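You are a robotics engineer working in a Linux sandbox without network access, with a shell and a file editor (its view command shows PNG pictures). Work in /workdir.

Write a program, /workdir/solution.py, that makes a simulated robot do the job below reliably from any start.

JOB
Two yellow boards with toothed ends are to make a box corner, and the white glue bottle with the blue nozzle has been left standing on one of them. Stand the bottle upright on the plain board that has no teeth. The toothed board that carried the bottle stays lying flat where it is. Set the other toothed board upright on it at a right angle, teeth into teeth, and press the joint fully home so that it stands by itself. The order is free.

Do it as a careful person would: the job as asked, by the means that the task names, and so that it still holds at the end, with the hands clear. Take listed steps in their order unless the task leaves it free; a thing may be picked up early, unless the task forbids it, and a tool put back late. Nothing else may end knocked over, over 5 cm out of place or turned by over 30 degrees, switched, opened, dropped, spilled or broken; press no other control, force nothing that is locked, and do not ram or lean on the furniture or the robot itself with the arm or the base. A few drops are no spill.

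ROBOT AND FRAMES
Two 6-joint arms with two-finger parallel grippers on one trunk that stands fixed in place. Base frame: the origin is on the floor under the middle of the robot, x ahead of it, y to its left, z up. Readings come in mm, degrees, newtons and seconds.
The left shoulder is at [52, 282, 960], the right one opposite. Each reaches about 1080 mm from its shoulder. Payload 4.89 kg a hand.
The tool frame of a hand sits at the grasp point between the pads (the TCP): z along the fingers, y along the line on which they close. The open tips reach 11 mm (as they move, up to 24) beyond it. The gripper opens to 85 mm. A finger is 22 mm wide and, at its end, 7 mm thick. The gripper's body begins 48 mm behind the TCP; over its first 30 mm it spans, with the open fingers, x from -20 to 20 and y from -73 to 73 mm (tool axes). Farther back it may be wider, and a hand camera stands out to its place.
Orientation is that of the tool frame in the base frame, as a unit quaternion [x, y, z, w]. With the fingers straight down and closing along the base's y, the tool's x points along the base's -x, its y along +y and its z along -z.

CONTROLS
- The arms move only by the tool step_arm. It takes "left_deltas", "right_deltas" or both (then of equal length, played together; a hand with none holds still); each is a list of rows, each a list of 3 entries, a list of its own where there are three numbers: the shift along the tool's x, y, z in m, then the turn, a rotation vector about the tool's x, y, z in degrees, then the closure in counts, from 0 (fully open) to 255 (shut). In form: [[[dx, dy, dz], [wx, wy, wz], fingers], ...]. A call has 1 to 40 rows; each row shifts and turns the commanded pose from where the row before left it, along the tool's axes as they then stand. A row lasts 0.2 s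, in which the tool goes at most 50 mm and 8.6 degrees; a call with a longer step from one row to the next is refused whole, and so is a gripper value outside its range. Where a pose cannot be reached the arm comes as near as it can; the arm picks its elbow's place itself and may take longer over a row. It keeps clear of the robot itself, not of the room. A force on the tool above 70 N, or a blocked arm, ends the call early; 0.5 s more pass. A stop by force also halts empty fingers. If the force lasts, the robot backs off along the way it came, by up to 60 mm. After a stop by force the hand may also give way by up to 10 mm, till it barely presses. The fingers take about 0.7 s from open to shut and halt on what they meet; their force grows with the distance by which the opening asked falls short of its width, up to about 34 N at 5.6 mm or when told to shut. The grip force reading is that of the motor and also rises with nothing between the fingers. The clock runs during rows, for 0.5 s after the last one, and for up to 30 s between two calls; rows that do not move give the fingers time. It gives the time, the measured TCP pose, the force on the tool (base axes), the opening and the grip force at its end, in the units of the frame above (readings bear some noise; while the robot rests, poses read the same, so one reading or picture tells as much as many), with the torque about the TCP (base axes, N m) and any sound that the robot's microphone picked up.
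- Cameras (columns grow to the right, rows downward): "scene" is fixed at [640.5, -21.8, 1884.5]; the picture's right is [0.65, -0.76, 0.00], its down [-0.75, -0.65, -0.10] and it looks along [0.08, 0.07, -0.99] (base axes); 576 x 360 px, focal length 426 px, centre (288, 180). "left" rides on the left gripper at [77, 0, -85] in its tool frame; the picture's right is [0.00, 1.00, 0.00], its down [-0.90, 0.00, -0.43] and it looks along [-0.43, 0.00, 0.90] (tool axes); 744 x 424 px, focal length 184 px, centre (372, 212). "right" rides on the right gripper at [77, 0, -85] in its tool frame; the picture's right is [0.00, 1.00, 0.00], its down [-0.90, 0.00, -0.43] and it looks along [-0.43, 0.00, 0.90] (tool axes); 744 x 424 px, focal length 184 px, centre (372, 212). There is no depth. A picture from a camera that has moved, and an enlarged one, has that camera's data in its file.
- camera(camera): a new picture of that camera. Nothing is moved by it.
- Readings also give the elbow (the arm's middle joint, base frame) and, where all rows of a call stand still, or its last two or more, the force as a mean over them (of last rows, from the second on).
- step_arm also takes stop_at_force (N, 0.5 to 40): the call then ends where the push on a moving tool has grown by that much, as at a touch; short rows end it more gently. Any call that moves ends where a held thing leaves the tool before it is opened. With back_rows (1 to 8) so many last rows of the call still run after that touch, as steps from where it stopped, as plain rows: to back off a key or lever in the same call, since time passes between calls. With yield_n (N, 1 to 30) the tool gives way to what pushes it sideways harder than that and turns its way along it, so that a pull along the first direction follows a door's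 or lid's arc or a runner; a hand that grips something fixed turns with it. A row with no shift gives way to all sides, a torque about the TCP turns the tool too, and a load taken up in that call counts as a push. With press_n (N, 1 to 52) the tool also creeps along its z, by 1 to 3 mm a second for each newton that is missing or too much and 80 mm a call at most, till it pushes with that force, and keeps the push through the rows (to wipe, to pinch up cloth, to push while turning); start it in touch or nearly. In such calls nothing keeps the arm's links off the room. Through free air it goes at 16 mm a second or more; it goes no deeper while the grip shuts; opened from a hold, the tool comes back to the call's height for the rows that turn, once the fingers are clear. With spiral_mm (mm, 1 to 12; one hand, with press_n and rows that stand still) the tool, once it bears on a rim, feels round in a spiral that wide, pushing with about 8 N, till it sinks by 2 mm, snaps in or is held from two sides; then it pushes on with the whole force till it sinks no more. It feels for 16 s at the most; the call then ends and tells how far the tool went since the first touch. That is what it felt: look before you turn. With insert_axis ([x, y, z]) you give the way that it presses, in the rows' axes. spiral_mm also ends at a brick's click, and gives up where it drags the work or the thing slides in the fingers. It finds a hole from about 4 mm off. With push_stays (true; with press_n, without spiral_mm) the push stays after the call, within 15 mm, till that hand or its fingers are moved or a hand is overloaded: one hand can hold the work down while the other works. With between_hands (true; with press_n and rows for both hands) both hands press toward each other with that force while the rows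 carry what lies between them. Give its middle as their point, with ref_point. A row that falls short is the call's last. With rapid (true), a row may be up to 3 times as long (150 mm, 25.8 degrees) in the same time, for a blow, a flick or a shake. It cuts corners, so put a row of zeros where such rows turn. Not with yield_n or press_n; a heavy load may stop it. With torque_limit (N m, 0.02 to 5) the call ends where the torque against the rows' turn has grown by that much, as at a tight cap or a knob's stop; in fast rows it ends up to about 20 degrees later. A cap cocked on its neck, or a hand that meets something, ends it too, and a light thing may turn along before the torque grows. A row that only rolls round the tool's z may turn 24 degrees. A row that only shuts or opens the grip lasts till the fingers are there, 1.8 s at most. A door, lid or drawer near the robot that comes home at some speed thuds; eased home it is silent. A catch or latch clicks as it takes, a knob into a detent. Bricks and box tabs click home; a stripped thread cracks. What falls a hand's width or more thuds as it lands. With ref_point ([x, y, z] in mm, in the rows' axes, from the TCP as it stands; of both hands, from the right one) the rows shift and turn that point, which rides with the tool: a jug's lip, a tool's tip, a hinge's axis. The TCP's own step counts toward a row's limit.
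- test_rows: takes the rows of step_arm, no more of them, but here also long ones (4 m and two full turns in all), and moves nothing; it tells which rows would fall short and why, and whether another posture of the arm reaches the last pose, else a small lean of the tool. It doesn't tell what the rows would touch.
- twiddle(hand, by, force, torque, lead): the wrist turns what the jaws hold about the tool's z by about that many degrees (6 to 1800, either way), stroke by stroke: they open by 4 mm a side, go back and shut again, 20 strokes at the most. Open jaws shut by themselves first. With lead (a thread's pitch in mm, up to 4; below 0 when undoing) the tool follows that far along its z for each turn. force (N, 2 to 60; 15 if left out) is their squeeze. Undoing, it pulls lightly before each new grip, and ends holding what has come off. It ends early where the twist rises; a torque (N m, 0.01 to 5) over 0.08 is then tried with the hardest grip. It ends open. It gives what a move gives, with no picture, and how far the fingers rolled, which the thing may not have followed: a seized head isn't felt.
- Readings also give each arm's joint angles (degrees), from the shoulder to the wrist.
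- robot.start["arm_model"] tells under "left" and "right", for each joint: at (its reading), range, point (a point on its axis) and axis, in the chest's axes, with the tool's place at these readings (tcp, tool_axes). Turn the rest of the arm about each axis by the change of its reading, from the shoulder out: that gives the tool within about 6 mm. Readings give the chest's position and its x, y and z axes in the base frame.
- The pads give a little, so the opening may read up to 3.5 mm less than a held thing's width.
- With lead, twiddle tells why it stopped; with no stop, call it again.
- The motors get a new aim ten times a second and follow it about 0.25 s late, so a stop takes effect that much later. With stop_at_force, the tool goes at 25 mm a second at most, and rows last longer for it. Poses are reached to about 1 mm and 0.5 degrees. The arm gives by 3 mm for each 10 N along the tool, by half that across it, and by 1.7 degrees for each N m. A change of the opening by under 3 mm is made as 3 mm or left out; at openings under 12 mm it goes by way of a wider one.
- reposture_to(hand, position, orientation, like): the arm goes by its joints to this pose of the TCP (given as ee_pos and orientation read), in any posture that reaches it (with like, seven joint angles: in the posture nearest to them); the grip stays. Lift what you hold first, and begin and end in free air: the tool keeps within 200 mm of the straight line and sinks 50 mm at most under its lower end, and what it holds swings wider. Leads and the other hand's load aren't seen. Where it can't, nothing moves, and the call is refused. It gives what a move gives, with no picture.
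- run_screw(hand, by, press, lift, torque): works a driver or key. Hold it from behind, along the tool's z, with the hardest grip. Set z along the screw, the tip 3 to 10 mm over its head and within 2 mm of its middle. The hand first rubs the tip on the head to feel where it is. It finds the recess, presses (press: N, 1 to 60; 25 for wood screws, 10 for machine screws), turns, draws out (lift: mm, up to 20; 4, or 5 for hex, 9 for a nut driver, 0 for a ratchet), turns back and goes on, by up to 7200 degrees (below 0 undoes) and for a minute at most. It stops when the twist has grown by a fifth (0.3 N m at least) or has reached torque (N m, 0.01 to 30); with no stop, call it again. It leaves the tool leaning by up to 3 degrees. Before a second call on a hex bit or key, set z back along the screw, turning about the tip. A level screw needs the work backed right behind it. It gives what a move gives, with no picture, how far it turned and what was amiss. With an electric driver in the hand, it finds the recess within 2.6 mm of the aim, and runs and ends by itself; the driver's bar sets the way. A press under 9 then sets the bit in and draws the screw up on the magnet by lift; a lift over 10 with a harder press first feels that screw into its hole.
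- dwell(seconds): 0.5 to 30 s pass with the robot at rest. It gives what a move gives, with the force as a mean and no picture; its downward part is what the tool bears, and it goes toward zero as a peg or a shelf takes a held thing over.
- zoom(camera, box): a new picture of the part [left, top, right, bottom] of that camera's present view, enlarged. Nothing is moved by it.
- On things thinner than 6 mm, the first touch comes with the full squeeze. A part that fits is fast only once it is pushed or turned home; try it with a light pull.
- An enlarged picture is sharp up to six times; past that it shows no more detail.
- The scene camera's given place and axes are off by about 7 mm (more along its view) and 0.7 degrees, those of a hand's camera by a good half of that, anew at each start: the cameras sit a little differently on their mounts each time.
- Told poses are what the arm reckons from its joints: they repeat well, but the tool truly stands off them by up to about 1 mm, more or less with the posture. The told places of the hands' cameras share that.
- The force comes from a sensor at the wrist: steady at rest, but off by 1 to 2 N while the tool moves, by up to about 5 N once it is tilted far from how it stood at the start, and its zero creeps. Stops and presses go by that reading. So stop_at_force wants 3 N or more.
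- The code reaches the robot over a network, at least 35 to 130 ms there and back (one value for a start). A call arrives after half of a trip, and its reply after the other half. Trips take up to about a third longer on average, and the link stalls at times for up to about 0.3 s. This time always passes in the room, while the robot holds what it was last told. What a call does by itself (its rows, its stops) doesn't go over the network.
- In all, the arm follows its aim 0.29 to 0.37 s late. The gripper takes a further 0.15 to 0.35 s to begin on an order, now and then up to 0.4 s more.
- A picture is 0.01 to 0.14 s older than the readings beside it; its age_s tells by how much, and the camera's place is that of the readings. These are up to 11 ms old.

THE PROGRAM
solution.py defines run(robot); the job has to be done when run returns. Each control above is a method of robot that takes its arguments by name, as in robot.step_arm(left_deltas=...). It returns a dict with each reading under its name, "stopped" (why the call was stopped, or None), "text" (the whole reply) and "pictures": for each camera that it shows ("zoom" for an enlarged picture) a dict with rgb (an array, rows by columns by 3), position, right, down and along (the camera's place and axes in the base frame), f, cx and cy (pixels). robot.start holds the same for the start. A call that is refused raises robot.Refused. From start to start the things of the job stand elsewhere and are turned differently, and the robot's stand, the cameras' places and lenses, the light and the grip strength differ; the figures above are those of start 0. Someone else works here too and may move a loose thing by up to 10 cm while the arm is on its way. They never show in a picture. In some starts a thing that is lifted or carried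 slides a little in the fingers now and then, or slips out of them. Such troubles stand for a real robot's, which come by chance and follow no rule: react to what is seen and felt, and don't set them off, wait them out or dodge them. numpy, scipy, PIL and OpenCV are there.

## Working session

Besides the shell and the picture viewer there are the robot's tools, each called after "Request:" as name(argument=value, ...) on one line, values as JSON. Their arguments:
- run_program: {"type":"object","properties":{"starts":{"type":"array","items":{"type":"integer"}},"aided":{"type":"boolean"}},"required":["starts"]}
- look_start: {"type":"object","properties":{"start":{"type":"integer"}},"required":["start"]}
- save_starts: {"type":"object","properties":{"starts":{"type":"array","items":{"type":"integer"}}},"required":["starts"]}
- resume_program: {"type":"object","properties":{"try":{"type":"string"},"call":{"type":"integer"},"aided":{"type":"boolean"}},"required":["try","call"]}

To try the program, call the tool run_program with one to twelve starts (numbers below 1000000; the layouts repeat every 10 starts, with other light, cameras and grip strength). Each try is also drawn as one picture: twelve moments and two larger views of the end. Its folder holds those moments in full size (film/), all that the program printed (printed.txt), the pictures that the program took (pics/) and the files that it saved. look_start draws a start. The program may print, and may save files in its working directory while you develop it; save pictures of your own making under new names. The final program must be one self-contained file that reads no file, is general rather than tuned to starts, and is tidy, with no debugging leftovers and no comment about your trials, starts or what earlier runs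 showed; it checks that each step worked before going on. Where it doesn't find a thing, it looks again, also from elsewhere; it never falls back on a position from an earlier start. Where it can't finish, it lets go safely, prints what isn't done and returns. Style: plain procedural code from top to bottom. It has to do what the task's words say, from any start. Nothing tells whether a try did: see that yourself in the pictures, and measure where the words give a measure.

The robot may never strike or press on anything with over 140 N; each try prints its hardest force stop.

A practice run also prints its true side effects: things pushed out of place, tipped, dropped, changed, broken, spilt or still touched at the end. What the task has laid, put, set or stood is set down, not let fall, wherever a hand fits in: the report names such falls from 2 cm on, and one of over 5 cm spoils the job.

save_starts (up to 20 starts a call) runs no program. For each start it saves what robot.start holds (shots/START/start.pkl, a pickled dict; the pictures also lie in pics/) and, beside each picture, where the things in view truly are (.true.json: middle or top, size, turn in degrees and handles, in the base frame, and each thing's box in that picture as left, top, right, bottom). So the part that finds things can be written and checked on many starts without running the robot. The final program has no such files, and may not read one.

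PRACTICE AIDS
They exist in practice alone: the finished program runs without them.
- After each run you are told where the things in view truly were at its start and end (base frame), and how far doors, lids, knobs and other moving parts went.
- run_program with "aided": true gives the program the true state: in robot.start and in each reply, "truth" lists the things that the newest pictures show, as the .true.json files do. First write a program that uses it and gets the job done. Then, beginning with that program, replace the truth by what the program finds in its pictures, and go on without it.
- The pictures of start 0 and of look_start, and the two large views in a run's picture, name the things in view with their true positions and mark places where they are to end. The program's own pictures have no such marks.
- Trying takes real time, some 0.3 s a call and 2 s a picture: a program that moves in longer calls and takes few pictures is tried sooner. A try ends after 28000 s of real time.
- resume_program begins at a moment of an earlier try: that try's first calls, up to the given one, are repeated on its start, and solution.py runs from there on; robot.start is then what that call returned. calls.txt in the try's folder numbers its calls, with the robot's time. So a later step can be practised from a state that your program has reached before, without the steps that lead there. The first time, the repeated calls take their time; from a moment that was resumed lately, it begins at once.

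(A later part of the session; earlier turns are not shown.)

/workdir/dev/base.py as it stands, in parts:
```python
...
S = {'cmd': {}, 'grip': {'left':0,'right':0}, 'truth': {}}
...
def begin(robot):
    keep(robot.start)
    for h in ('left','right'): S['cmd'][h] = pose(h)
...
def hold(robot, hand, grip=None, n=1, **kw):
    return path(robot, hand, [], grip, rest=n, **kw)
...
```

```bash
cd /workdir
for s in 4 6 7 12; do echo == $s; python3 - <<EOF
import re
L=open('runs/008_start$s/printed.txt').read().split('\n')
n=0
for l in L[4:]:
    l=re.sub(r'\s+',' ',l)
    if 'look' in l: break
    if 'truth' in l: print('   ',l[:80])
    elif 'move' in l:
        m=re.match(r'move (\w+) .*-> (\[.*?\]) ang .* F (\[.*?\]) T .* w (.*)',l); 
        if 'stopped' in l or 'heard' in l or float(m[4].split()[1])>5: print(m[1],m[2],m[3],m[4][:150].replace('[]',''))
EOF
done 2>&1 | cut -c1-170
```

```text
== 4
left [ 659.4 -20. 1043.2] [-0.6, -0.9, -0.7] 29.7 42.8 t 14.5 
left [ 659.8 -20.1 1068.4] [-0.8, -0.9, -2.8] 29.7 42.7 t 16.4 
     truth 16.4 glue bottle [660.0, -20.0, 1002.0] -90.0 0 [914.0, 1089.0]
left [ 742.4 406.7 1068.3] [-1.1, -1.1, -2.8] 29.7 42.2 t 22.2 
     truth 22.2 glue bottle [743.0, 407.0, 1001.0] -90.0 0 [914.0, 1089.0]
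left [ 742.5 407. 1043.2] [-1.3, -0.9, -3.0] 29.7 42.7 t 24.9 stopped in row 11 (left hand): the force on the tool changed by as much as was asked; the 
     truth 24.9 glue bottle [743.0, 407.0, 977.0] -90.0 0 [889.0, 1064.0]
     truth 26.4 glue bottle [743.0, 407.0, 976.0] -90.0 0 [889.0, 1064.0]
right [ 815. -373.8 879.3] [1.9, 1.7, -1.1] 18.7 42.7 t 44.1 
     truth 44.1 end board [815.0, -283.0, 880.0] -28.0 90 [870.0, 889.0]
     truth 44.1 end board [815.0, -283.0, 880.0] -62.0 90 [870.0, 889.0]
right [ 815.3 -373.6 909.6] [1.7, 2.3, -5.8] 18.7 43.0 t 46.1 
     truth 46.1 end board [813.0, -283.0, 909.0] -107.0 90 [898.0, 920.0]
right [ 814.7 -181.7 1100.9] [0.8, 1.7, -6.6] 19.1 43.3 t 51.0 
     truth 51.0 end board [824.0, -182.0, 992.0] -90.0 6 [881.0, 1102.0]
right [ 647.3 -154. 1106.1] [2.6, 1.6, -4.7] 18.7 42.9 t 54.1 
     truth 54.1 side board [589.0, -32.0, 879.0] -105.0 3 [865.0, 894.0]
     truth 54.1 end board [660.0, -155.0, 997.0] -90.0 8 [884.0, 1110.0]
     truth 58.6 end board [659.0, -156.0, 996.0] -90.0 8 [884.0, 1109.0]
== 6
     truth 2.0 end board [915.0, -183.0, 879.0] 90.0 90 [870.0, 889.0]
left [ 760.2 80.4 1044.1] [-1.1, 1.9, -0.1] 29.6 43.3 t 16.5 
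     truth 16.5 glue bottle [760.0, 80.0, 977.0] -90.0 0 [889.0, 1064.0]
left [ 760.1 80.6 1068.4] [-0.8, 1.4, -0.8] 14.7 43.7 t 17.9 stopped in row 6 (left hand): the held thing left the tool; the commanded pose is now the 
left [ 863.5 328.8 1069.1] [-1.0, -0.1, -0.9] 14.4 43.5 t 22.3 
     truth 22.3 glue bottle [850.0, 328.0, 978.0] -91.0 11 [888.0, 1068.0]
left [ 863.3 328.7 1069.2] [-0.9, 0.4, -0.1] 14.4 43.8 t 23.6 stopped in row 3 (left hand): the force on the tool changed by as much as was asked; the c 
     truth 25.5 glue bottle [828.0, 329.0, 977.0] -91.0 3 [889.0, 1066.0]
     truth 26.9 glue bottle [832.0, 329.0, 976.0] -91.0 0 [889.0, 1064.0]
right [ 915. -273.6 879.5] [-0.9, -0.9, -1.8] 18.9 43.6 t 44.0 
     truth 44.0 end board [915.0, -182.0, 879.0] 43.0 90 [870.0, 889.0]
     truth 44.0 end board [915.0, -182.0, 879.0] 33.0 90 [870.0, 889.0]
right [ 915.1 -273.3 909.3] [-0.1, -0.7, -6.4] 18.9 43.4 t 46.2 
     truth 46.2 end board [915.0, -182.0, 909.0] -62.0 90 [899.0, 919.0]
right [ 914. -81.1 1100.4] [3.9, -2.0, -4.8] 19.2 43.8 t 51.2 
     truth 51.2 end board [921.0, -87.0, 978.0] -90.0 4 [875.0, 1082.0]
right [ 746.7 -54.2 1106.9] [6.5, -2.9, -1.2] 19.2 43.6 t 54.4 
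     truth 54.4 side board [745.0, 40.0, 880.0] -91.0 1 [869.0, 892.0]
     truth 54.4 end board [760.0, -61.0, 985.0] -91.0 6 [876.0, 1094.0]
     truth 59.1 side board [744.0, 40.0, 880.0] -91.0 1 [869.0, 892.0]
== 7
left [ 709.7 30.4 1044.5] [0.8, -0.3, 0.3] 29.5 25.2 t 15.5 
     truth 15.5 glue bottle [710.0, 30.0, 977.0] -90.0 0 [889.0, 1064.0]
left [ 709.7 30.4 1069.2] [0.7, 0.2, -3.0] 29.5 24.8 t 17.5 
     truth 17.5 glue bottle [710.0, 30.0, 1001.0] -90.0 0 [914.0, 1089.0]
left [ 744. 112.5 1068.7] [0.4, 0.6, -0.5] 14.4 24.5 t 19.1 stopped in row 5 (left hand): the held thing left the tool; the commanded pose is now the 
     truth 19.1 glue bottle [743.0, 105.0, 977.0] -88.0 7 [885.0, 1068.0]
     truth 19.1 glue bottle [743.0, 105.0, 976.0] -88.0 7 [885.0, 1068.0]
left [ 806.3 258.7 1052.3] [0.4, 0.6, 3.1] 14.0 25.1 t 32.6 stopped in row 15 (left hand): the force on the tool changed by as much as was asked; the 
     truth 32.6 glue bottle [807.0, 252.0, 959.0] -90.0 5 [869.0, 1050.0]
     truth 32.6 uncut blank [854.0, 378.0, 879.0] 52.0 0 [870.0, 889.0]
     truth 35.5 glue bottle [803.0, 245.0, 957.0] -90.0 0 [870.0, 1045.0]
right [ 864.4 -323.7 879.7] [-0.7, 0.2, 2.0] 18.8 24.2 t 54.4 
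     truth 54.4 end board [865.0, -233.0, 879.0] 92.0 90 [870.0, 889.0]
     truth 54.4 end board [865.0, -233.0, 879.0] 55.0 90 [870.0, 889.0]
right [ 864.7 -323.9 909.3] [-0.6, 0.3, -2.1] 18.8 24.5 t 56.5 
     truth 56.5 end board [865.0, -233.0, 909.0] -66.0 90 [898.0, 919.0]
right [ 863.5 -131.6 1100.4] [-0.3, 0.6, -2.0] 18.8 24.7 t 61.5 
     truth 61.5 end board [865.0, -133.0, 1009.0] -90.0 1 [906.0, 1111.0]
right [ 696.7 -103.6 1105.2] [-0.6, 0.6, -2.1] 18.8 25.3 t 64.6 
     truth 64.6 end board [698.0, -105.0, 1014.0] -90.0 1 [911.0, 1117.0]
== 12
     truth 1.8 end board [915.0, -233.0, 879.0] 90.0 90 [870.0, 889.0]
left [ 760. 30.6 1044.3] [-0.9, -2.1, 0.6] 29.6 30.5 t 15.8 
     truth 15.8 glue bottle [760.0, 30.0, 977.0] -90.0 0 [889.0, 1064.0]
left [ 760.2 30.6 1068.8] [-1.0, -1.9, -2.4] 29.6 31.2 t 17.8 
     truth 17.8 glue bottle [761.0, 30.0, 1001.0] -90.0 0 [914.0, 1089.0]
left [ 808.4 482.8 1069.2] [-0.3, -2.3, -2.5] 29.2 31.2 t 24.0 
     truth 24.0 glue bottle [808.0, 483.0, 999.0] -85.0 1 [911.0, 1088.0]
left [ 808.5 483. 1046.9] [-1.0, -2.3, -2.2] 29.2 30.8 t 26.8 stopped in row 10 (left hand): the force on the tool changed by as much as was asked; the 
     truth 26.8 glue bottle [807.0, 483.0, 977.0] -85.0 1 [889.0, 1065.0]
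     truth 28.4 glue bottle [808.0, 483.0, 976.0] -85.0 0 [889.0, 1064.0]
right [ 915.1 -322.8 879.7] [-2.4, -5.6, -5.9] 18.8 30.9 t 47.7 
     truth 47.7 end board [915.0, -233.0, 879.0] 71.0 90 [870.0, 889.0]
     truth 47.7 end board [915.0, -233.0, 879.0] 31.0 90 [870.0, 889.0]
right [ 915.4 -322.8 909.3] [-2.1, -5.5, -10.1] 18.8 30.2 t 50.1 
     truth 50.1 end board [912.0, -233.0, 909.0] -116.0 90 [898.0, 919.0]
right [ 914. -130.5 1101.2] [-0.3, -3.6, -0.4] 0.0 23.2 t 54.6 stopped in row 21 (right hand): the held thing left the tool; the commanded pose is now th 
     truth 54.6 end board [903.0, -136.0, 973.0] -90.0 2 [870.0, 1075.0]
right [ 746.5 -103.4 1107.1] [0.4, -3.4, -0.5] 0.0 22.8 t 57.8 
     truth 57.8 end board [903.0, -133.0, 972.0] -90.0 0 [870.0, 1075.0]
```

```bash
cd /workdir
for s in 1 2 3 4 5 6 7 8 9 10 11 12; do echo -n "$s: "; grep "truth" runs/008_start$s/printed.txt | awk '$2<16 || ($2<44 && /blank|board/)' | awk '$2>2.5' | cut -c13-60 | tr '\n' ';'; echo; done; tail -7 runs/008_start9/calls.txt;  tail -7 runs/008_start11/calls.txt
cat dev/base.py > solution.py; cat >> solution.py <<'EOF'
def run(robot):
    begin(robot); S['grip']['right']=255
    hold(robot,'right',255,3)
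    for g in (215,205,200,195,190,180,160,120,80):
        hold(robot,'right',g,2)
EOF
```

```text
1: 15.1 glue bottle [710.0, -20.0, 977.0] -90.0 0 [;
2: 14.6 glue bottle [760.0, 30.0, 977.0] -90.0 0 [8;
3: 14.7 glue bottle [710.0, 30.0, 977.0] -90.0 0 [8;43.1 end board [865.0, -233.0, 879.0] 70.0 90 [8;43.1 end board [865.0, -233.0, 880.0] 91.0 90 [8;
4: 
5: 
6: 
7: 15.5 glue bottle [710.0, 30.0, 977.0] -90.0 0 [8;32.6 uncut blank [854.0, 378.0, 879.0] 52.0 0 [8;
8: 14.8 glue bottle [760.0, 80.0, 977.0] -90.0 0 [8;43.5 end board [915.0, -183.0, 880.0] -90.0 90 [;
9: 15.3 glue bottle [710.0, 30.0, 977.0] -90.0 0 [8;43.6 end board [865.0, -233.0, 879.0] -130.0 90 ;43.6 end board [865.0, -233.0, 879.0] -177.0 90 ;
10: 14.8 glue bottle [710.0, 30.0, 977.0] -90.0 0 [8;43.1 end board [865.0, -233.0, 880.0] -90.0 90 [;
11: 15.6 glue bottle [710.0, -20.0, 977.0] -90.0 0 [;25.1 uncut blank [798.0, 259.0, 879.0] 178.0 0 [;
12: 15.8 glue bottle [760.0, 30.0, 977.0] -90.0 0 [8;
56 75.8 s step_arm
57 77.5 s step_arm
58 79.3 s step_arm
59 80.8 s step_arm
60 82.0 s step_arm
61 82.1 s camera
62 82.2 s zoom
64 90.0 s step_arm
65 91.8 s step_arm
66 93.8 s step_arm
67 96.2 s step_arm
68 97.8 s step_arm
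69 97.9 s camera
70 98.0 s zoom
```

```bash
cd /workdir && ls && ls dev runs && cat dev/base.py
```

```text
dev
m.png
m0.png
m1.png
pics
runs
shots
solution.py
start0
dev:
base.py
fit.py
kin.py
mont.py
servo.py
show.py
t1.py
u.py

runs:
002_start0
003_start0
004_start0
005_start0
006_start0
007_start0
008_start1
008_start10
008_start11
008_start12
008_start2
008_start3
008_start4
008_start5
008_start6
008_start7
008_start8
008_start9
import numpy as np, cv2, pickle
from scipy.spatial.transform import Rotation as Rot
np.set_printoptions(precision=2, suppress=True, linewidth=200)
S = {'cmd': {}, 'grip': {'left':0,'right':0}, 'truth': {}}
def keep(r):
    if 'left_ee_pos' in r: S['last'] = r
    for t in r.get('truth') or []:
        n = t['name'].replace('yellow pine ','')
        old = S['truth'].get(n)
        if old is None or old['centre'] != t['centre'] or old['yaw'] != t['yaw']:
            print('      truth', S['last']['time_s'], n, t['centre'], t['yaw'], t['tilt'], t['foot_top_z'])
        S['truth'][n] = t
    return r
def pose(hand):
    r = S['last']
    return np.array(r[hand+'_ee_pos'], float), Rot.from_quat(r[hand+'_orientation']).as_matrix()
def begin(robot):
    keep(robot.start)
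    for h in ('left','right'): S['cmd'][h] = pose(h)
def frame(z, x):
    z = np.array(z, float); z /= np.linalg.norm(z)
    x = np.array(x, float); x -= z*(x@z); x /= np.linalg.norm(x)
    return np.column_stack([x, np.cross(z, x), z])
def rot(v): return Rot.from_rotvec(np.radians(np.array(v,float))).as_matrix()
DOWN = frame([0,0,-1],[-1,0,0])
def rows_to(p0, R0, p1, R1, grip, mm=40, deg=8):
    w = Rot.from_matrix(R0.T@R1).as_rotvec()
    n = int(max(1, np.ceil(np.linalg.norm(p1-p0)/mm), np.ceil(np.degrees(np.linalg.norm(w))/deg)))
    rows = []
    for i in range(n):
        R = R0@Rot.from_rotvec(w*i/n).as_matrix()
        rows.append([(R.T@(p1-p0)/n/1000).tolist(), np.degrees(w/n).tolist(), int(grip)])
    return rows
def report(tag, hand, r):
    p, R = S['cmd'][hand]; p1, R1 = pose(hand)
    print(tag, hand, np.round(p,1), '->', p1, 'ang', np.round(np.degrees(Rot.from_matrix(R1@R.T).as_rotvec()),1), 'F', r[hand+'_ft_force'], 'T', r[hand+'_ft_torque'], 'w', r[hand+'_gripper_width'], r[hand+'_grasp_force'], 't', r['time_s'], (r['stopped'] or '')[:90], [l for l in r['text'].split('\n') if 'sound' in l or 'hear' in l or 'micro' in l])
def path(robot, hand, poses, grip=None, mm=40, deg=8, rest=0, **kw):
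    if grip is not None: S['grip'][hand] = grip
    g = S['grip'][hand]
    rows = []; p0, R0 = S['cmd'][hand]
    for p, R in poses:
        p = np.array(p, float)
        rows += rows_to(p0, R0, p, R, g, mm, deg); p0, R0 = p, R
    rows += [[[0,0,0],[0,0,0],g]]*rest
    S['cmd'][hand] = (p0, R0)
    for k in range(0, len(rows), 40):
        r = robot.step_arm(**{hand+'_deltas': rows[k:k+40]}, **kw); S['last'] = r
        if r['stopped']: break
    report('move', hand, r); keep(r)
    if r['stopped']: S['cmd'][hand] = pose(hand)
    return r
def move(robot, hand, p, R, grip=None, **kw):
    return path(robot, hand, [(p,R)], grip, **kw)
def hold(robot, hand, grip=None, n=1, **kw):
    return path(robot, hand, [], grip, rest=n, **kw)
def T(n): return np.array(S['truth'][n]['centre'], float)
def cam(robot, c): return keep(robot.camera(camera=c))['pictures'][c]
def zoom(robot, c, box): return keep(robot.zoom(camera=c, box=box))['pictures']['zoom']
```

```bash
cd /workdir && cat dev/fit.py dev/servo.py dev/u.py dev/kin.py
```

```text
from scipy.spatial import cKDTree
WIDTH, LENGTH, THICK, PITCH, TEETH = 165.1, 205.0, 19.05, 12.7, 13
DEPTH, PLAY = 19.05, 0.06

def prism(outline, boxes):
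    pts = np.array(outline, float); nxt = np.roll(pts, -1, axis=0)
    up = np.full((len(pts), 1), THICK/2)
    a = np.vstack([np.c_[pts, up], np.c_[pts, -up], np.c_[pts, up]])
    b = np.vstack([np.c_[nxt, up], np.c_[nxt, -up], np.c_[pts, -up]])
    boxes = np.array(boxes, float)
    lo = np.c_[boxes[:, 0], boxes[:, 2], np.full(len(boxes), -THICK/2)]
    hi = np.c_[boxes[:, 1], boxes[:, 3], np.full(len(boxes), THICK/2)]
    return {'a': a, 'b': b, 'lo': lo, 'hi': hi}

def toothed_shape():
    back, root, tip = DEPTH/2-LENGTH, -DEPTH/2, DEPTH/2
    outline = [(-WIDTH/2, root), (-WIDTH/2, back), (WIDTH/2, back), (WIDTH/2, root)]
    boxes = [(-WIDTH/2, WIDTH/2, back, root)]
    for k in range(TEETH):
        x1 = WIDTH/2-k*PITCH-PLAY; x0 = x1-PITCH/2+2*PLAY
        outline += [(x1, root), (x1, tip), (x0, tip), (x0, root)]
        boxes.append((x0, x1, root-1, tip))
    del outline[3]
    return prism(outline, boxes)
TOOTHED = toothed_shape()
PLAIN = prism([(-WIDTH/2,-LENGTH/2),(WIDTH/2,-LENGTH/2),(WIDTH/2,LENGTH/2),(-WIDTH/2,LENGTH/2)], [(-WIDTH/2,WIDTH/2,-LENGTH/2,LENGTH/2)])

def project(pic, X):
    d = np.asarray(X, float)-pic['position']
    z = np.maximum(d@pic['along'], 1e-3)
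    return np.stack([pic['cx']+pic['f']*(d@pic['right'])/z, pic['cy']+pic['f']*(d@pic['down'])/z], -1)

def sample(img, uv):
    m = (uv.reshape(-1, 2)-0.5).astype(np.float32)
    n = len(m); w = 1024
    m = np.vstack([m, np.zeros((-n % w, 2), np.float32)]).reshape(-1, w, 2)
    out = cv2.remap(img, m, None, cv2.INTER_LINEAR, borderMode=cv2.BORDER_REPLICATE)
    return out.reshape(-1, *img.shape[2:])[:n].reshape(*uv.shape[:-1], *img.shape[2:])

def hidden(eye, X, shape, p, R, shrink=0.03):
    o = (eye-p)@R; d = (X-eye)@R
    d = np.where(np.abs(d) < 1e-9, 1e-9, d)
    t0 = (shape['lo']+shrink-o)/d[:, None]; t1 = (shape['hi']-shrink-o)/d[:, None]
    near = np.minimum(t0, t1).max(2); far = np.maximum(t0, t1).min(2)
    return ((near < far) & (near < 1) & (far > 0)).any(1)

def edge_points(shape, step):
    P, D, E = [], [], []
    for i, (a, b) in enumerate(zip(shape['a'], shape['b'])):
        L = np.linalg.norm(b-a); n = max(1, int(L/step))
        s = (np.arange(n)+0.5)/n
        s = 0.5+(s-0.5)*(1-2.0/L)
        P.append(a+s[:, None]*(b-a)); D.append(np.tile((b-a)/L, (n, 1))); E.append(np.full(n, i))
    return np.vstack(P), np.vstack(D), np.concatenate(E)

def visible_edges(pic, shape, p, R, step, others=(), apart=0.0):
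    things = [(shape, p, R)]+list(others)
    h, w = pic['rgb'].shape[:2]
    parts = []
    for k, (sh, q, Q) in enumerate(things):
        P, D, E = edge_points(sh, step)
        X = P@Q.T+q
        uv = project(pic, X)
        ok = (uv > 4).all(1) & (uv[:, 0] < w-4) & (uv[:, 1] < h-4) & ((X-pic['position'])@pic['along'] > 15)
        for th in things:
            ok[ok] = ~hidden(pic['position'], X[ok], *th)
        t = project(pic, X[ok]+0.1*D[ok]@Q.T)-uv[ok]
        parts.append((P[ok], D[ok], E[ok]+1000*k, uv[ok], t*10))
        if not apart: break
    P, D, E, uv, t = parts[0]
    if apart and len(P):
        E2, uv2, t2 = (np.concatenate([x[i] for x in parts]) for i in (2, 3, 4))
        l2 = np.linalg.norm(t2, axis=1)+1e-9
        d = uv[:, None]-uv2[None]
        along = np.abs((d*t2).sum(2))/l2; across = np.abs(d[..., 0]*t2[:, 1]-d[..., 1]*t2[:, 0])/l2
        parallel = np.abs(t@t2.T)/(l2*l2[:len(P), None]) > 0.8
        crowded = ((along < l2*step*0.8) & (across < apart) & parallel & (E[:, None] != E2[None])).any(1)
        P, D, E = P[~crowded], D[~crowded], E[~crowded]
    return P, D, E

def smooth(pic):
    if 'smooth' not in pic:
        pic['smooth'] = cv2.GaussianBlur(pic['rgb'].astype(np.float32), (0, 0), 0.8)
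    return pic['smooth']

def edge_offsets(pic, X, D, reach):
    uv = project(pic, X)
    t = project(pic, X+0.1*D)-uv
    t /= np.linalg.norm(t, axis=1, keepdims=True)+1e-12
    n = np.c_[-t[:, 1], t[:, 0]]
    s = np.arange(-reach-1.5, reach+1.51, 0.5)
    grid = uv[:, None, None]+s[None, :, None, None]*n[:, None, None]+np.array([-1.5, 0, 1.5])[None, None, :, None]*t[:, None, None]
    prof = sample(smooth(pic), grid).mean(2)
    g = np.linalg.norm(prof[:, 4:]-prof[:, :-4], axis=2)
    s = s[2:-2]
    peak = (g[:, 1:-1] >= g[:, :-2]) & (g[:, 1:-1] > g[:, 2:])
    merit = peak*np.sqrt(g[:, 1:-1])*np.exp(-0.5*(s[1:-1]/(0.7*reach))**2)
    k = merit.argmax(1)+1; i = np.arange(len(k))
    a, b, c = g[i, k-1], g[i, k], g[i, k+1]
    off = s[k]+0.25*(a-c)/np.minimum(a-2*b+c, -1e-6)
    strength = np.where(merit.max(1) > 0, b, 0)
    strength[prof.max(2).min(1) < 30] *= 0.5
    return uv, n, np.clip(off, -reach, reach), strength

def refine(pics, shape, p, R, sigma, reaches, step=3.0, others=()):
    p0, R0 = p, R
    scale = np.r_[sigma[:3], np.radians(sigma[3:])]
    for reach in reaches:
        obs = []
        for pic in pics:
            P, D, E = visible_edges(pic, shape, p, R, step, others, apart=3.0)
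            if len(P) < 5: continue
            px = pic['f']/np.linalg.norm(p-pic['position'])
            r = max(1.5, reach*px)
            uv, n, off, g = edge_offsets(pic, P@R.T+p, D@R.T, r)
            obs.append((pic, P, n, uv+off[:, None]*n, np.clip((g-4)/16, 0, 1), r))
        if not obs: return p, R, {'share': 0.0}
        for it in range(5):
            H = np.diag(1/scale**2)
            b = -np.r_[p-p0, Rot.from_matrix(R@R0.T).as_rotvec()]/scale**2
            res = []
            for pic, P, n, q, wt, r in obs:
                X = P@R.T+p; uv = project(pic, X)
                e = ((q-uv)*n).sum(1)
                z = (X-pic['position'])@pic['along']
                grad = (pic['f']*(n[:, :1]*pic['right']+n[:, 1:]*pic['down'])-((uv-[pic['cx'], pic['cy']])*n).sum(1)[:, None]*pic['along'])/z[:, None]
                Jm = np.c_[grad, np.cross(X-p, grad)]
                c = max(0.5, r*0.6*0.75**it)
                w = wt/(1+(e/c)**2)**2/4.0
                H += Jm.T@(Jm*w[:, None]); b += Jm.T@(w*e)
                res.append((e, wt))
            d = np.linalg.solve(H, b)
            p = p+d[:3]; R = Rot.from_rotvec(d[3:]).as_matrix()@R
    e = np.concatenate([x[0] for x in res]); wt = np.concatenate([x[1] for x in res])
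    good = (np.abs(e) < 0.8) & (wt > 0.15)
    sd = np.sqrt(np.diag(np.linalg.inv(H))); sd[3:] = np.degrees(sd[3:])
    return p, R, {'share': good.mean(), 'n': len(e), 'rms': np.sqrt((e[good]**2).mean()) if good.any() else 9, 'sd': sd}

def gradients(pic, blur):
    key = ('grad', blur)
    if key not in pic:
        img = np.log(smooth(pic)+20)
        gx = cv2.Sobel(img, cv2.CV_32F, 1, 0)/8; gy = cv2.Sobel(img, cv2.CV_32F, 0, 1)/8
        T = np.dstack([(gx*gx).sum(2), (gx*gy).sum(2), (gy*gy).sum(2)])
        m = T[..., 0]+T[..., 2]
        T = np.dstack([T[..., 0]-T[..., 2], 2*T[..., 1]])/(m+0.02**2)[..., None]
        pic[key] = cv2.GaussianBlur(T, (0, 0), blur)
    return pic[key]

def slide(pics, shape, p, R, shifts, turns=((0, 0, 0),), blur=1.0, step=6.0, others=()):
    best = (-9, p, R)
    seen = [visible_edges(pic, shape, p, R, step, others) for pic in pics]
    total = sum(len(s[0]) for s in seen)
    for w in turns:
        Q = rot(w)@R
        score = np.zeros(len(shifts))
        for pic, (P, D, E) in zip(pics, seen):
            if not len(P): continue
            X = P@Q.T+p
            t = project(pic, X+0.1*D@Q.T)-project(pic, X)
            a = 2*np.arctan2(t[:, 0], -t[:, 1])
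            g = sample(gradients(pic, blur), project(pic, X[None]+shifts[:, None]))
            score += (g[..., 0]*np.cos(a)+g[..., 1]*np.sin(a)).sum(1)/max(total, 1)
        k = score.argmax()
        if score[k] > best[0]: best = (score[k], p+shifts[k], Q)
    return best

def grid(axes, spans, step):
    g = np.meshgrid(*[np.arange(-s, s+1e-6, step) for s in spans], indexing='ij')
    return np.stack([x.ravel() for x in g], 1)@np.array(axes, float)
def mate(pf, Rf):
    up = Rf[:,2]*np.sign(Rf[2,2])
    return np.column_stack([-Rf[:,0], -up, np.cross(Rf[:,0], up)])
def first_look(robot, pf, Rf, pu, Ru):
    wide = cam(robot,'left'); z = zoom(robot,'left',[286,130,458,228])
    G = grid(np.eye(3),[9,9,9],1.5)
    s,pf,Rf=slide([wide,z],TOOTHED,pf,Rf,G,[(0,0,a) for a in (-1,0,1)],others=[(TOOTHED,pu,Ru)],blur=1.5)
    s,pu,Ru=slide([wide,z],TOOTHED,pu,Ru,G,[(0,a,0) for a in (-1,0,1)],blur=1.5)
    pu,Ru,i=refine([wide,z],TOOTHED,pu,Ru,[5,5,5,1,1,1],[1.5,1,.5,.3],others=[(TOOTHED,pf,Rf)]); print(i)
    pf,Rf,i=refine([wide,z],TOOTHED,pf,Rf,[5,5,5,1,1,1],[1.5,1,.5,.3],others=[(TOOTHED,pu,Ru)]); print(i)
    return pf,Rf,pu,Ru
def look(robot,pf,Rf,pu,Ru):
    z = zoom(robot,'left',[286,130,458,228])
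    pu,Ru,i=refine([z],TOOTHED,pu,Ru,[2,2,2,.3,.5,.5],[1.5,1,.5,.3],others=[(TOOTHED,pf,Rf)])
    pf,Rf,j=refine([z],TOOTHED,pf,Rf,[.3,.1,.1,.05,.05,.1],[1,.5,.3],others=[(TOOTHED,pu,Ru)])
    print('   look rel', (pu-pf)@Rf, 'ang', np.degrees(Rot.from_matrix(Ru@mate(pf,Rf).T).as_rotvec()), 'pu', pu, 'pf', pf, round(i['share'],2), round(j['share'],2))
    return pf,Rf,pu,Ru
def shift(robot, d, w, pu, Ru, **kw):
    p0,R0 = pose('right'); c,C = S['cmd']['right']; Q = rot(w)
    r = move(robot,'right', c+d+(Q-np.eye(3))@(c-pu), Q@C, **kw)
    p1,R1 = pose('right')
    return p1+R1@R0.T@(pu-p0), R1@R0.T@Ru, r
import json, cv2, numpy as np
def load(path):
    p=json.load(open(path[:-4]+'.json'))
    for k in ('position','right','down','along'): p[k]=np.array(p[k])
    p['rgb']=cv2.imread(path)[:,:,::-1].copy()
    return p
def proj(p,X):
    d=np.asarray(X,float)-p['position']
    z=d@p['along']
    return np.stack([p['cx']+p['f']*(d@p['right'])/z,p['cy']+p['f']*(d@p['down'])/z],-1)
def ortho(p,x0,x1,y0,y1,z,s):
    xs=np.arange(x1,x0,-s); ys=np.arange(y1,y0,-s)
    X,Y=np.meshgrid(xs,ys,indexing='ij')
    uv=proj(p,np.stack([X,Y,X*0+z],-1)).astype(np.float32)-0.5
    return cv2.remap(p['rgb'],uv[...,0],uv[...,1],cv2.INTER_CUBIC)
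def lib(*names):
    g={}
    for n in names: exec(compile(open(f'/workdir/dev/{n}.py').read(),n,'exec'),g)
    return g
def draw(g,pic,things,scale=2,step=2):
    im=cv2.resize(pic['rgb'],None,fx=scale,fy=scale,interpolation=cv2.INTER_CUBIC)
    for k,(sh,p,R) in enumerate(things):
        P,D,E=g['visible_edges'](pic,sh,p,R,step,[t for i,t in enumerate(things) if i!=k])
        for u in proj(pic,P@R.T+p): cv2.circle(im,(int((u[0]*scale-.5)*16),int((u[1]*scale-.5)*16)),12,[(255,0,0),(0,0,255),(0,160,0)][k%3],-1,cv2.LINE_AA,4)
    return im[:,:,::-1]
import numpy as np
from scipy.spatial.transform import Rotation as Rot
J=[0,1,3,4,5,6]
def fk(m,q,chest=np.array([0,0,960.])):
    R=np.eye(3); t=np.zeros(3); ax=[]; pt=[]
    for j,a in zip(J,q):
        w=np.array(m['axis'][j]); w=w/np.linalg.norm(w); p=np.array(m['point'][j])
        ax.append(R@w); pt.append(R@p+t+chest)
        Q=Rot.from_rotvec(w*np.radians(a-m['at'][j])).as_matrix()
        t=t+R@(p-Q@p); R=R@Q
    return R@np.array(m['tcp'])+t+chest, R@np.array(m['tool_axes']).T, np.array(ax), np.array(pt)
def ik(m,q,p,R):
    q=np.array(q,float)
    for i in range(60):
        p0,R0,ax,pt=fk(m,q)
        e=np.r_[(p-p0)/300,Rot.from_matrix(R@R0.T).as_rotvec()]
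        if np.linalg.norm(e)<1e-4: return q
        Jm=np.vstack([np.cross(ax,p0-pt).T/300,ax.T])
        d=np.linalg.solve(Jm.T@Jm+1e-5*np.eye(6),Jm.T@e)
        q+=np.degrees(d*min(1,0.3/np.abs(d).max()))
    return None
def follow(m,q,p1,R1):
    p0,R0,_,_=fk(m,q); w=Rot.from_matrix(R0.T@R1).as_rotvec()
    n=int(max(2,np.linalg.norm(p1-p0)/30,np.degrees(np.linalg.norm(w))/4)); out=[]
    for i in range(1,n+1):
        q=ik(m,q,p0+(p1-p0)*i/n,R0@Rot.from_rotvec(w*i/n).as_matrix())
        if q is None: return None
        out.append(q)
    return np.array(out)
def frame(z, x):
    z = np.array(z, float); z /= np.linalg.norm(z)
    x = np.array(x, float); x -= z*(x@z); x /= np.linalg.norm(x)
    return np.column_stack([x, np.cross(z, x), z])
```

```bash
cd /workdir && tail -n 40 solution.py; echo ------; sed -n '/^def run/,$p' runs/008_start9/solution.py; grep -n "^def " runs/008_start9/solution.py
```

```text
def rot(v): return Rot.from_rotvec(np.radians(np.array(v,float))).as_matrix()
DOWN = frame([0,0,-1],[-1,0,0])
def rows_to(p0, R0, p1, R1, grip, mm=40, deg=8):
    w = Rot.from_matrix(R0.T@R1).as_rotvec()
    n = int(max(1, np.ceil(np.linalg.norm(p1-p0)/mm), np.ceil(np.degrees(np.linalg.norm(w))/deg)))
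    rows = []
    for i in range(n):
        R = R0@Rot.from_rotvec(w*i/n).as_matrix()
        rows.append([(R.T@(p1-p0)/n/1000).tolist(), np.degrees(w/n).tolist(), int(grip)])
    return rows
def report(tag, hand, r):
    p, R = S['cmd'][hand]; p1, R1 = pose(hand)
    print(tag, hand, np.round(p,1), '->', p1, 'ang', np.round(np.degrees(Rot.from_matrix(R1@R.T).as_rotvec()),1), 'F', r[hand+'_ft_force'], 'T', r[hand+'_ft_torque'], 'w', r[hand+'_gripper_width'], r[hand+'_grasp_force'], 't', r['time_s'], (r['stopped'] or '')[:90], [l for l in r['text'].split('\n') if 'sound' in l or 'hear' in l or 'micro' in l])
def path(robot, hand, poses, grip=None, mm=40, deg=8, rest=0, **kw):
    if grip is not None: S['grip'][hand] = grip
    g = S['grip'][hand]
    rows = []; p0, R0 = S['cmd'][hand]
    for p, R in poses:
        p = np.array(p, float)
        rows += rows_to(p0, R0, p, R, g, mm, deg); p0, R0 = p, R
    rows += [[[0,0,0],[0,0,0],g]]*rest
    S['cmd'][hand] = (p0, R0)
    for k in range(0, len(rows), 40):
        r = robot.step_arm(**{hand+'_deltas': rows[k:k+40]}, **kw); S['last'] = r
        if r['stopped']: break
    report('move', hand, r); keep(r)
    if r['stopped']: S['cmd'][hand] = pose(hand)
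    return r
def move(robot, hand, p, R, grip=None, **kw):
    return path(robot, hand, [(p,R)], grip, **kw)
def hold(robot, hand, grip=None, n=1, **kw):
    return path(robot, hand, [], grip, rest=n, **kw)
def T(n): return np.array(S['truth'][n]['centre'], float)
def cam(robot, c): return keep(robot.camera(camera=c))['pictures'][c]
def zoom(robot, c, box): return keep(robot.zoom(camera=c, box=box))['pictures']['zoom']
def run(robot):
    begin(robot); S['grip']['right']=255
    hold(robot,'right',255,3)
    for g in (215,205,200,195,190,180,160,120,80):
        hold(robot,'right',g,2)
------
def run(robot):
    begin(robot)
    move(robot,'right',[620,-250,1200],tilt(0,25),rest=1)
    move(robot,'left',[600,220,1230],tilt(0,22),rest=1)
    cam(robot,'scene'); cam(robot,'right'); cam(robot,'left')
    zoom_at(robot,'left',box('uncut blank',(130,130,10)))
    zoom_at(robot,'left',box('side board'))
    zoom_at(robot,'right',box('end board'))
    j = T('side board')+[0,-102.5+9.5,10]
    RV = frame([0,-np.sin(np.radians(25)),-np.cos(np.radians(25))],[0,1,0])
    move(robot,'left',T('side board')+[-20,70,260],RV,rest=1)
    zoom_at(robot,'left',box('side board'))
    cap = T('glue bottle'); cap[2] = 889+155
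    RB = tilt(-20,25); z = RB[:,2]
    move(robot,'left',cap-z*90,RB,0,rest=2)
    cam(robot,'left')
    for k in range(3):
        cap = T('glue bottle'); cap[2] = 889+155
        move(robot,'left',cap-z*55,RB,0)
        cam(robot,'left')
        if np.linalg.norm((T('glue bottle')-cap)[:2]) < 3: break
    move(robot,'left',cap,RB,0, mm=15,rest=2)
    hold(robot,'left',255)
    move(robot,'left',cap+[0,0,25],RB, mm=10,rest=3)
    cam(robot,'left')
    for k in range(3):
        g = T('uncut blank'); g[2] = cap[2]
        move(robot,'left',g+[0,0,25],RB, mm=20,rest=3)
        cam(robot,'left')
        if np.linalg.norm((T('uncut blank')-g)[:2]) < 3: break
    r = move(robot,'left',g-[0,0,8],RB, mm=3, stop_at_force=4)
    hold(robot,'left',0)
    move(robot,'left',g-z*100,RB,0, mm=30)
    cam(robot,'left')
    s = np.sqrt(.5)
    RG = frame([s,s,0],[-1,1,0])
    e = T('end board')+[0,0,.5]; g = e+[0,-102.5+13,0]
    move(robot,'right',e+[-20,-20,150],tilt(0,15,-110),rest=1)
    zoom_at(robot,'right',box('end board'))
    path(robot,'right',[(g+[-60,-60,170],frame([s,0,-s],[-1,0,-1])),(g+[-20,-70,120],RG)],100,deg=6,rest=1)
    cam(robot,'right'); zoom_at(robot,'right',box('end board'))
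    for k in range(3):
        e = T('end board')+[0,0,.5]; g = e+[0,-102.5+13,0]
        move(robot,'right',g+[0,-60,0],RG,mm=25,rest=1)
        cam(robot,'right')
        if np.linalg.norm((T('end board')-e)[:2]) < 3: break
    move(robot,'right',g,RG,mm=5,stop_at_force=5,rest=1)
    hold(robot,'right',255)
    cam(robot,'right')
    tip = e+[0,102.5,30]
    move(robot,'right',g+[0,0,30],RG,mm=10,rest=3)
    ps = [(tip+rot([-k,0,0])@np.array([0,-192,0]), rot([-k,0,0])@RG) for k in range(5,91,5)]
    path(robot,'right',ps,rest=3)
    RU = ps[-1][1]
    j = T('side board')+[0,-102.5+9.5,10]
    move(robot,'right',j+[0,0,192+25],RU,mm=20,rest=3)
    cam(robot,'right')
    path(robot,'left',[(j+[0,220,280],RV),(j+[0,110,150],RV),(j+[0,65,119],RV)],rest=3)
    cam(robot,'left')
    pf=T('side board')+[0,-93,.5]; Rf=rot([0,0,180]); Ru=mate(pf,Rf); pu=T('end board')+[0,0,-93]
    pf,Rf,pu,Ru = first_look(robot,pf,Rf,pu,Ru)
    pf,Rf,pu,Ru = look(robot,pf,Rf,pu,Ru)
    for k in range(6):
        print('TRY',k)
        for h in ((9,2.5) if k==0 else (2.5,)):
            w = np.degrees(Rot.from_matrix(mate(pf,Rf)@Ru.T).as_rotvec())*(k==0)
            pu,Ru,r = shift(robot,pf+Rf@[0,0.8,19+h]-pu,w,pu,Ru,rest=2,mm=5)
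            pf,Rf,pu,Ru = look(robot,pf,Rf,pu,Ru)
        d = pf+Rf@[0,0.8,19-2]-pu
        pu,Ru,r = shift(robot,np.array([0,0,d[2]]),(0,0,0),pu,Ru,mm=.8,rest=2)
        pf,Rf,pu,Ru = look(robot,pf,Rf,pu,Ru)
        rel = (pu-pf)@Rf
        if rel[2] < 18: break
        print('SWEEP')
        pu,Ru,r = shift(robot,Rf@[-rel[0]-np.sign(rel[0])*2,0,0],(0,0,0),pu,Ru,mm=.4,rest=2)
        pf,Rf,pu,Ru = look(robot,pf,Rf,pu,Ru)
        rel = (pu-pf)@Rf
        if rel[2] < 18: break
        pu,Ru,r = shift(robot,np.array([0,0,5.]),(0,0,0),pu,Ru,mm=3,rest=2)
        pf,Rf,pu,Ru = look(robot,pf,Rf,pu,Ru)
    else: return
    pu,Ru,r = shift(robot,np.array([0,0,-(rel[2]-3)]),(0,0,0),pu,Ru,mm=1.5,rest=2,stop_at_force=10)
    pf,Rf,pu,Ru = look(robot,pf,Rf,pu,Ru)
    for k in range(12):
        pu,Ru,r = shift(robot,np.array([0,0,-(5. if k<2 else 2)]),(0,0,0),pu,Ru,mm=1.5,rest=3)
        if 'snap' in r['text'] or r['right_ft_force'][2] > 45: break
    move(robot,'right',*pose('right'),mm=3,rest=2)
    hold(robot,'right',80)
    p,R = pose('right')
    move(robot,'right',p+[0,0,60],R,mm=20)
    cam(robot,'left'); zoom(robot,'left',[286,130,458,228])
5:def keep(r):
14:def pose(hand):
17:def begin(robot):
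20:def frame(z, x):
24:def rot(v): return Rot.from_rotvec(np.radians(np.array(v,float))).as_matrix()
26:def rows_to(p0, R0, p1, R1, grip, mm=40, deg=8):
34:def report(tag, hand, r):
37:def path(robot, hand, poses, grip=None, mm=40, deg=8, rest=0, **kw):
52:def move(robot, hand, p, R, grip=None, **kw):
54:def hold(robot, hand, grip=None, n=1, **kw):
56:def T(n): return np.array(S['truth'][n]['centre'], float)
57:def cam(robot, c): return keep(robot.camera(camera=c))['pictures'][c]
58:def zoom(robot, c, box): return keep(robot.zoom(camera=c, box=box))['pictures']['zoom']
63:def prism(outline, boxes):
73:def toothed_shape():
86:def project(pic, X):
91:def sample(img, uv):
98:def hidden(eye, X, shape, p, R, shrink=0.03):
105:def edge_points(shape, step):
114:def visible_edges(pic, shape, p, R, step, others=(), apart=0.0):
139:def smooth(pic):
144:def edge_offsets(pic, X, D, reach):
163:def refine(pics, shape, p, R, sigma, reaches, step=3.0, others=()):
197:def gradients(pic, blur):
208:def slide(pics, shape, p, R, shifts, turns=((0, 0, 0),), blur=1.0, step=6.0, others=()):
226:def grid(axes, spans, step):
229:def mate(pf, Rf):
232:def first_look(robot, pf, Rf, pu, Ru):
240:def look(robot,pf,Rf,pu,Ru):
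246:def shift(robot, d, w, pu, Ru, **kw):
251:def zoom_at(robot, hand, X, pad=12):
258:def box(n, h=(90,110,10)):
260:def tilt(az, t, xaz=None):
265:def run(robot):
```

Request:
resume_program(try="008_start9", call=58, aided=true)

```text
start 9: the program ran to its end; ended at 92 s after 10 calls; force stops 0; side effects: none; picture: runs/009_start9/film.png
truly, at the start (base frame, mm): glue bottle middle [710.0, 30.0, 976.0], turned -90.0 degrees; uncut blank middle [761.0, 308.0, 879.0], turned -148.0 degrees; yellow pine side board middle [697.0, -10.0, 879.0], turned -90.0 degrees
truly, at the end (base frame, mm): glue bottle middle [762.0, 309.0, 976.0], turned -84.0 degrees; uncut blank middle [761.0, 308.0, 879.0], turned -148.0 degrees; yellow pine side board middle [696.0, -10.0, 879.0], turned -90.0 degrees; yellow pine end board middle [696.0, -103.0, 974.0], turned -90.0 degrees
      truth 79.3 glue bottle [762.0, 309.0, 976.0] -84.0 0 [889.0, 1064.0]
      truth 79.3 uncut blank [761.0, 308.0, 879.0] -148.0 0 [870.0, 889.0]
      truth 79.3 side board [696.0, -10.0, 879.0] -90.0 0 [870.0, 889.0]
      truth 79.3 end board [696.0, -103.0, 973.0] -90.0 0 [871.0, 1076.0]
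move right [ 697.8 -103.6 1075.6] -> [ 697.7 -103.6 1075.6] ang [0. 0. 0.] F [2.6, 0.5, 1.9] T [-0.06, 0.38, -0.03] w 18.9 41.9 t 80.6  []
move right [ 697.8 -103.6 1075.6] -> [ 697.7 -103.6 1075.6] ang [0. 0. 0.] F [2.6, 0.4, 2.0] T [-0.04, 0.44, -0.02] w 18.9 41.8 t 81.7  []
move right [ 697.8 -103.6 1075.6] -> [ 697.7 -103.6 1075.6] ang [-0.  -0.1 -0. ] F [3.4, 0.0, 2.1] T [0.03, 0.39, 0.0] w 18.9 21.6 t 82.7  []
move right [ 697.8 -103.6 1075.6] -> [ 697.7 -103.4 1075.5] ang [0. 0. 0.] F [2.3, 0.6, 2.1] T [-0.04, 0.43, -0.02] w 18.9 1.1 t 84.3  ['heard: pop']
      truth 84.3 end board [696.0, -103.0, 974.0] -90.0 0 [872.0, 1076.0]
move right [ 697.8 -103.6 1075.6] -> [ 697.7 -103.5 1075.5] ang [0. 0. 0.] F [2.1, 0.5, 2.0] T [-0.03, 0.4, -0.01] w 18.9 1.0 t 85.4  []
move right [ 697.8 -103.6 1075.6] -> [ 697.6 -103.4 1075.4] ang [-0.3 -0.5  0. ] F [1.9, 0.4, 1.8] T [-0.04, 0.36, -0.01] w 21.8 0.1 t 86.4  []
move right [ 697.8 -103.6 1075.6] -> [ 697.6 -103.4 1075.4] ang [-0.3 -0.5  0. ] F [1.9, 0.3, 2.0] T [-0.02, 0.36, 0.01] w 24.8 0.1 t 87.5  []
move right [ 697.8 -103.6 1075.6] -> [ 697.6 -103.4 1075.4] ang [-0.3 -0.5  0. ] F [1.9, 0.2, 2.2] T [-0.02, 0.39, 0.01] w 31.8 0.1 t 88.9  []
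move right [ 697.8 -103.6 1075.6] -> [ 697.9 -104.5 1075.2] ang [-0.1 -0.5  0.1] F [3.1, -3.0, 2.0] T [0.03, 0.47, 0.02] w 44.4 0.1 t 90.4  []
move right [ 697.8 -103.6 1075.6] -> [ 698.2 -106.5 1074.7] ang [ 0.  -0.4 -0.1] F [3.9, -7.9, 0.4] T [0.2, 0.42, 0.09] w 57.7 0.1 t 91.8  []
```

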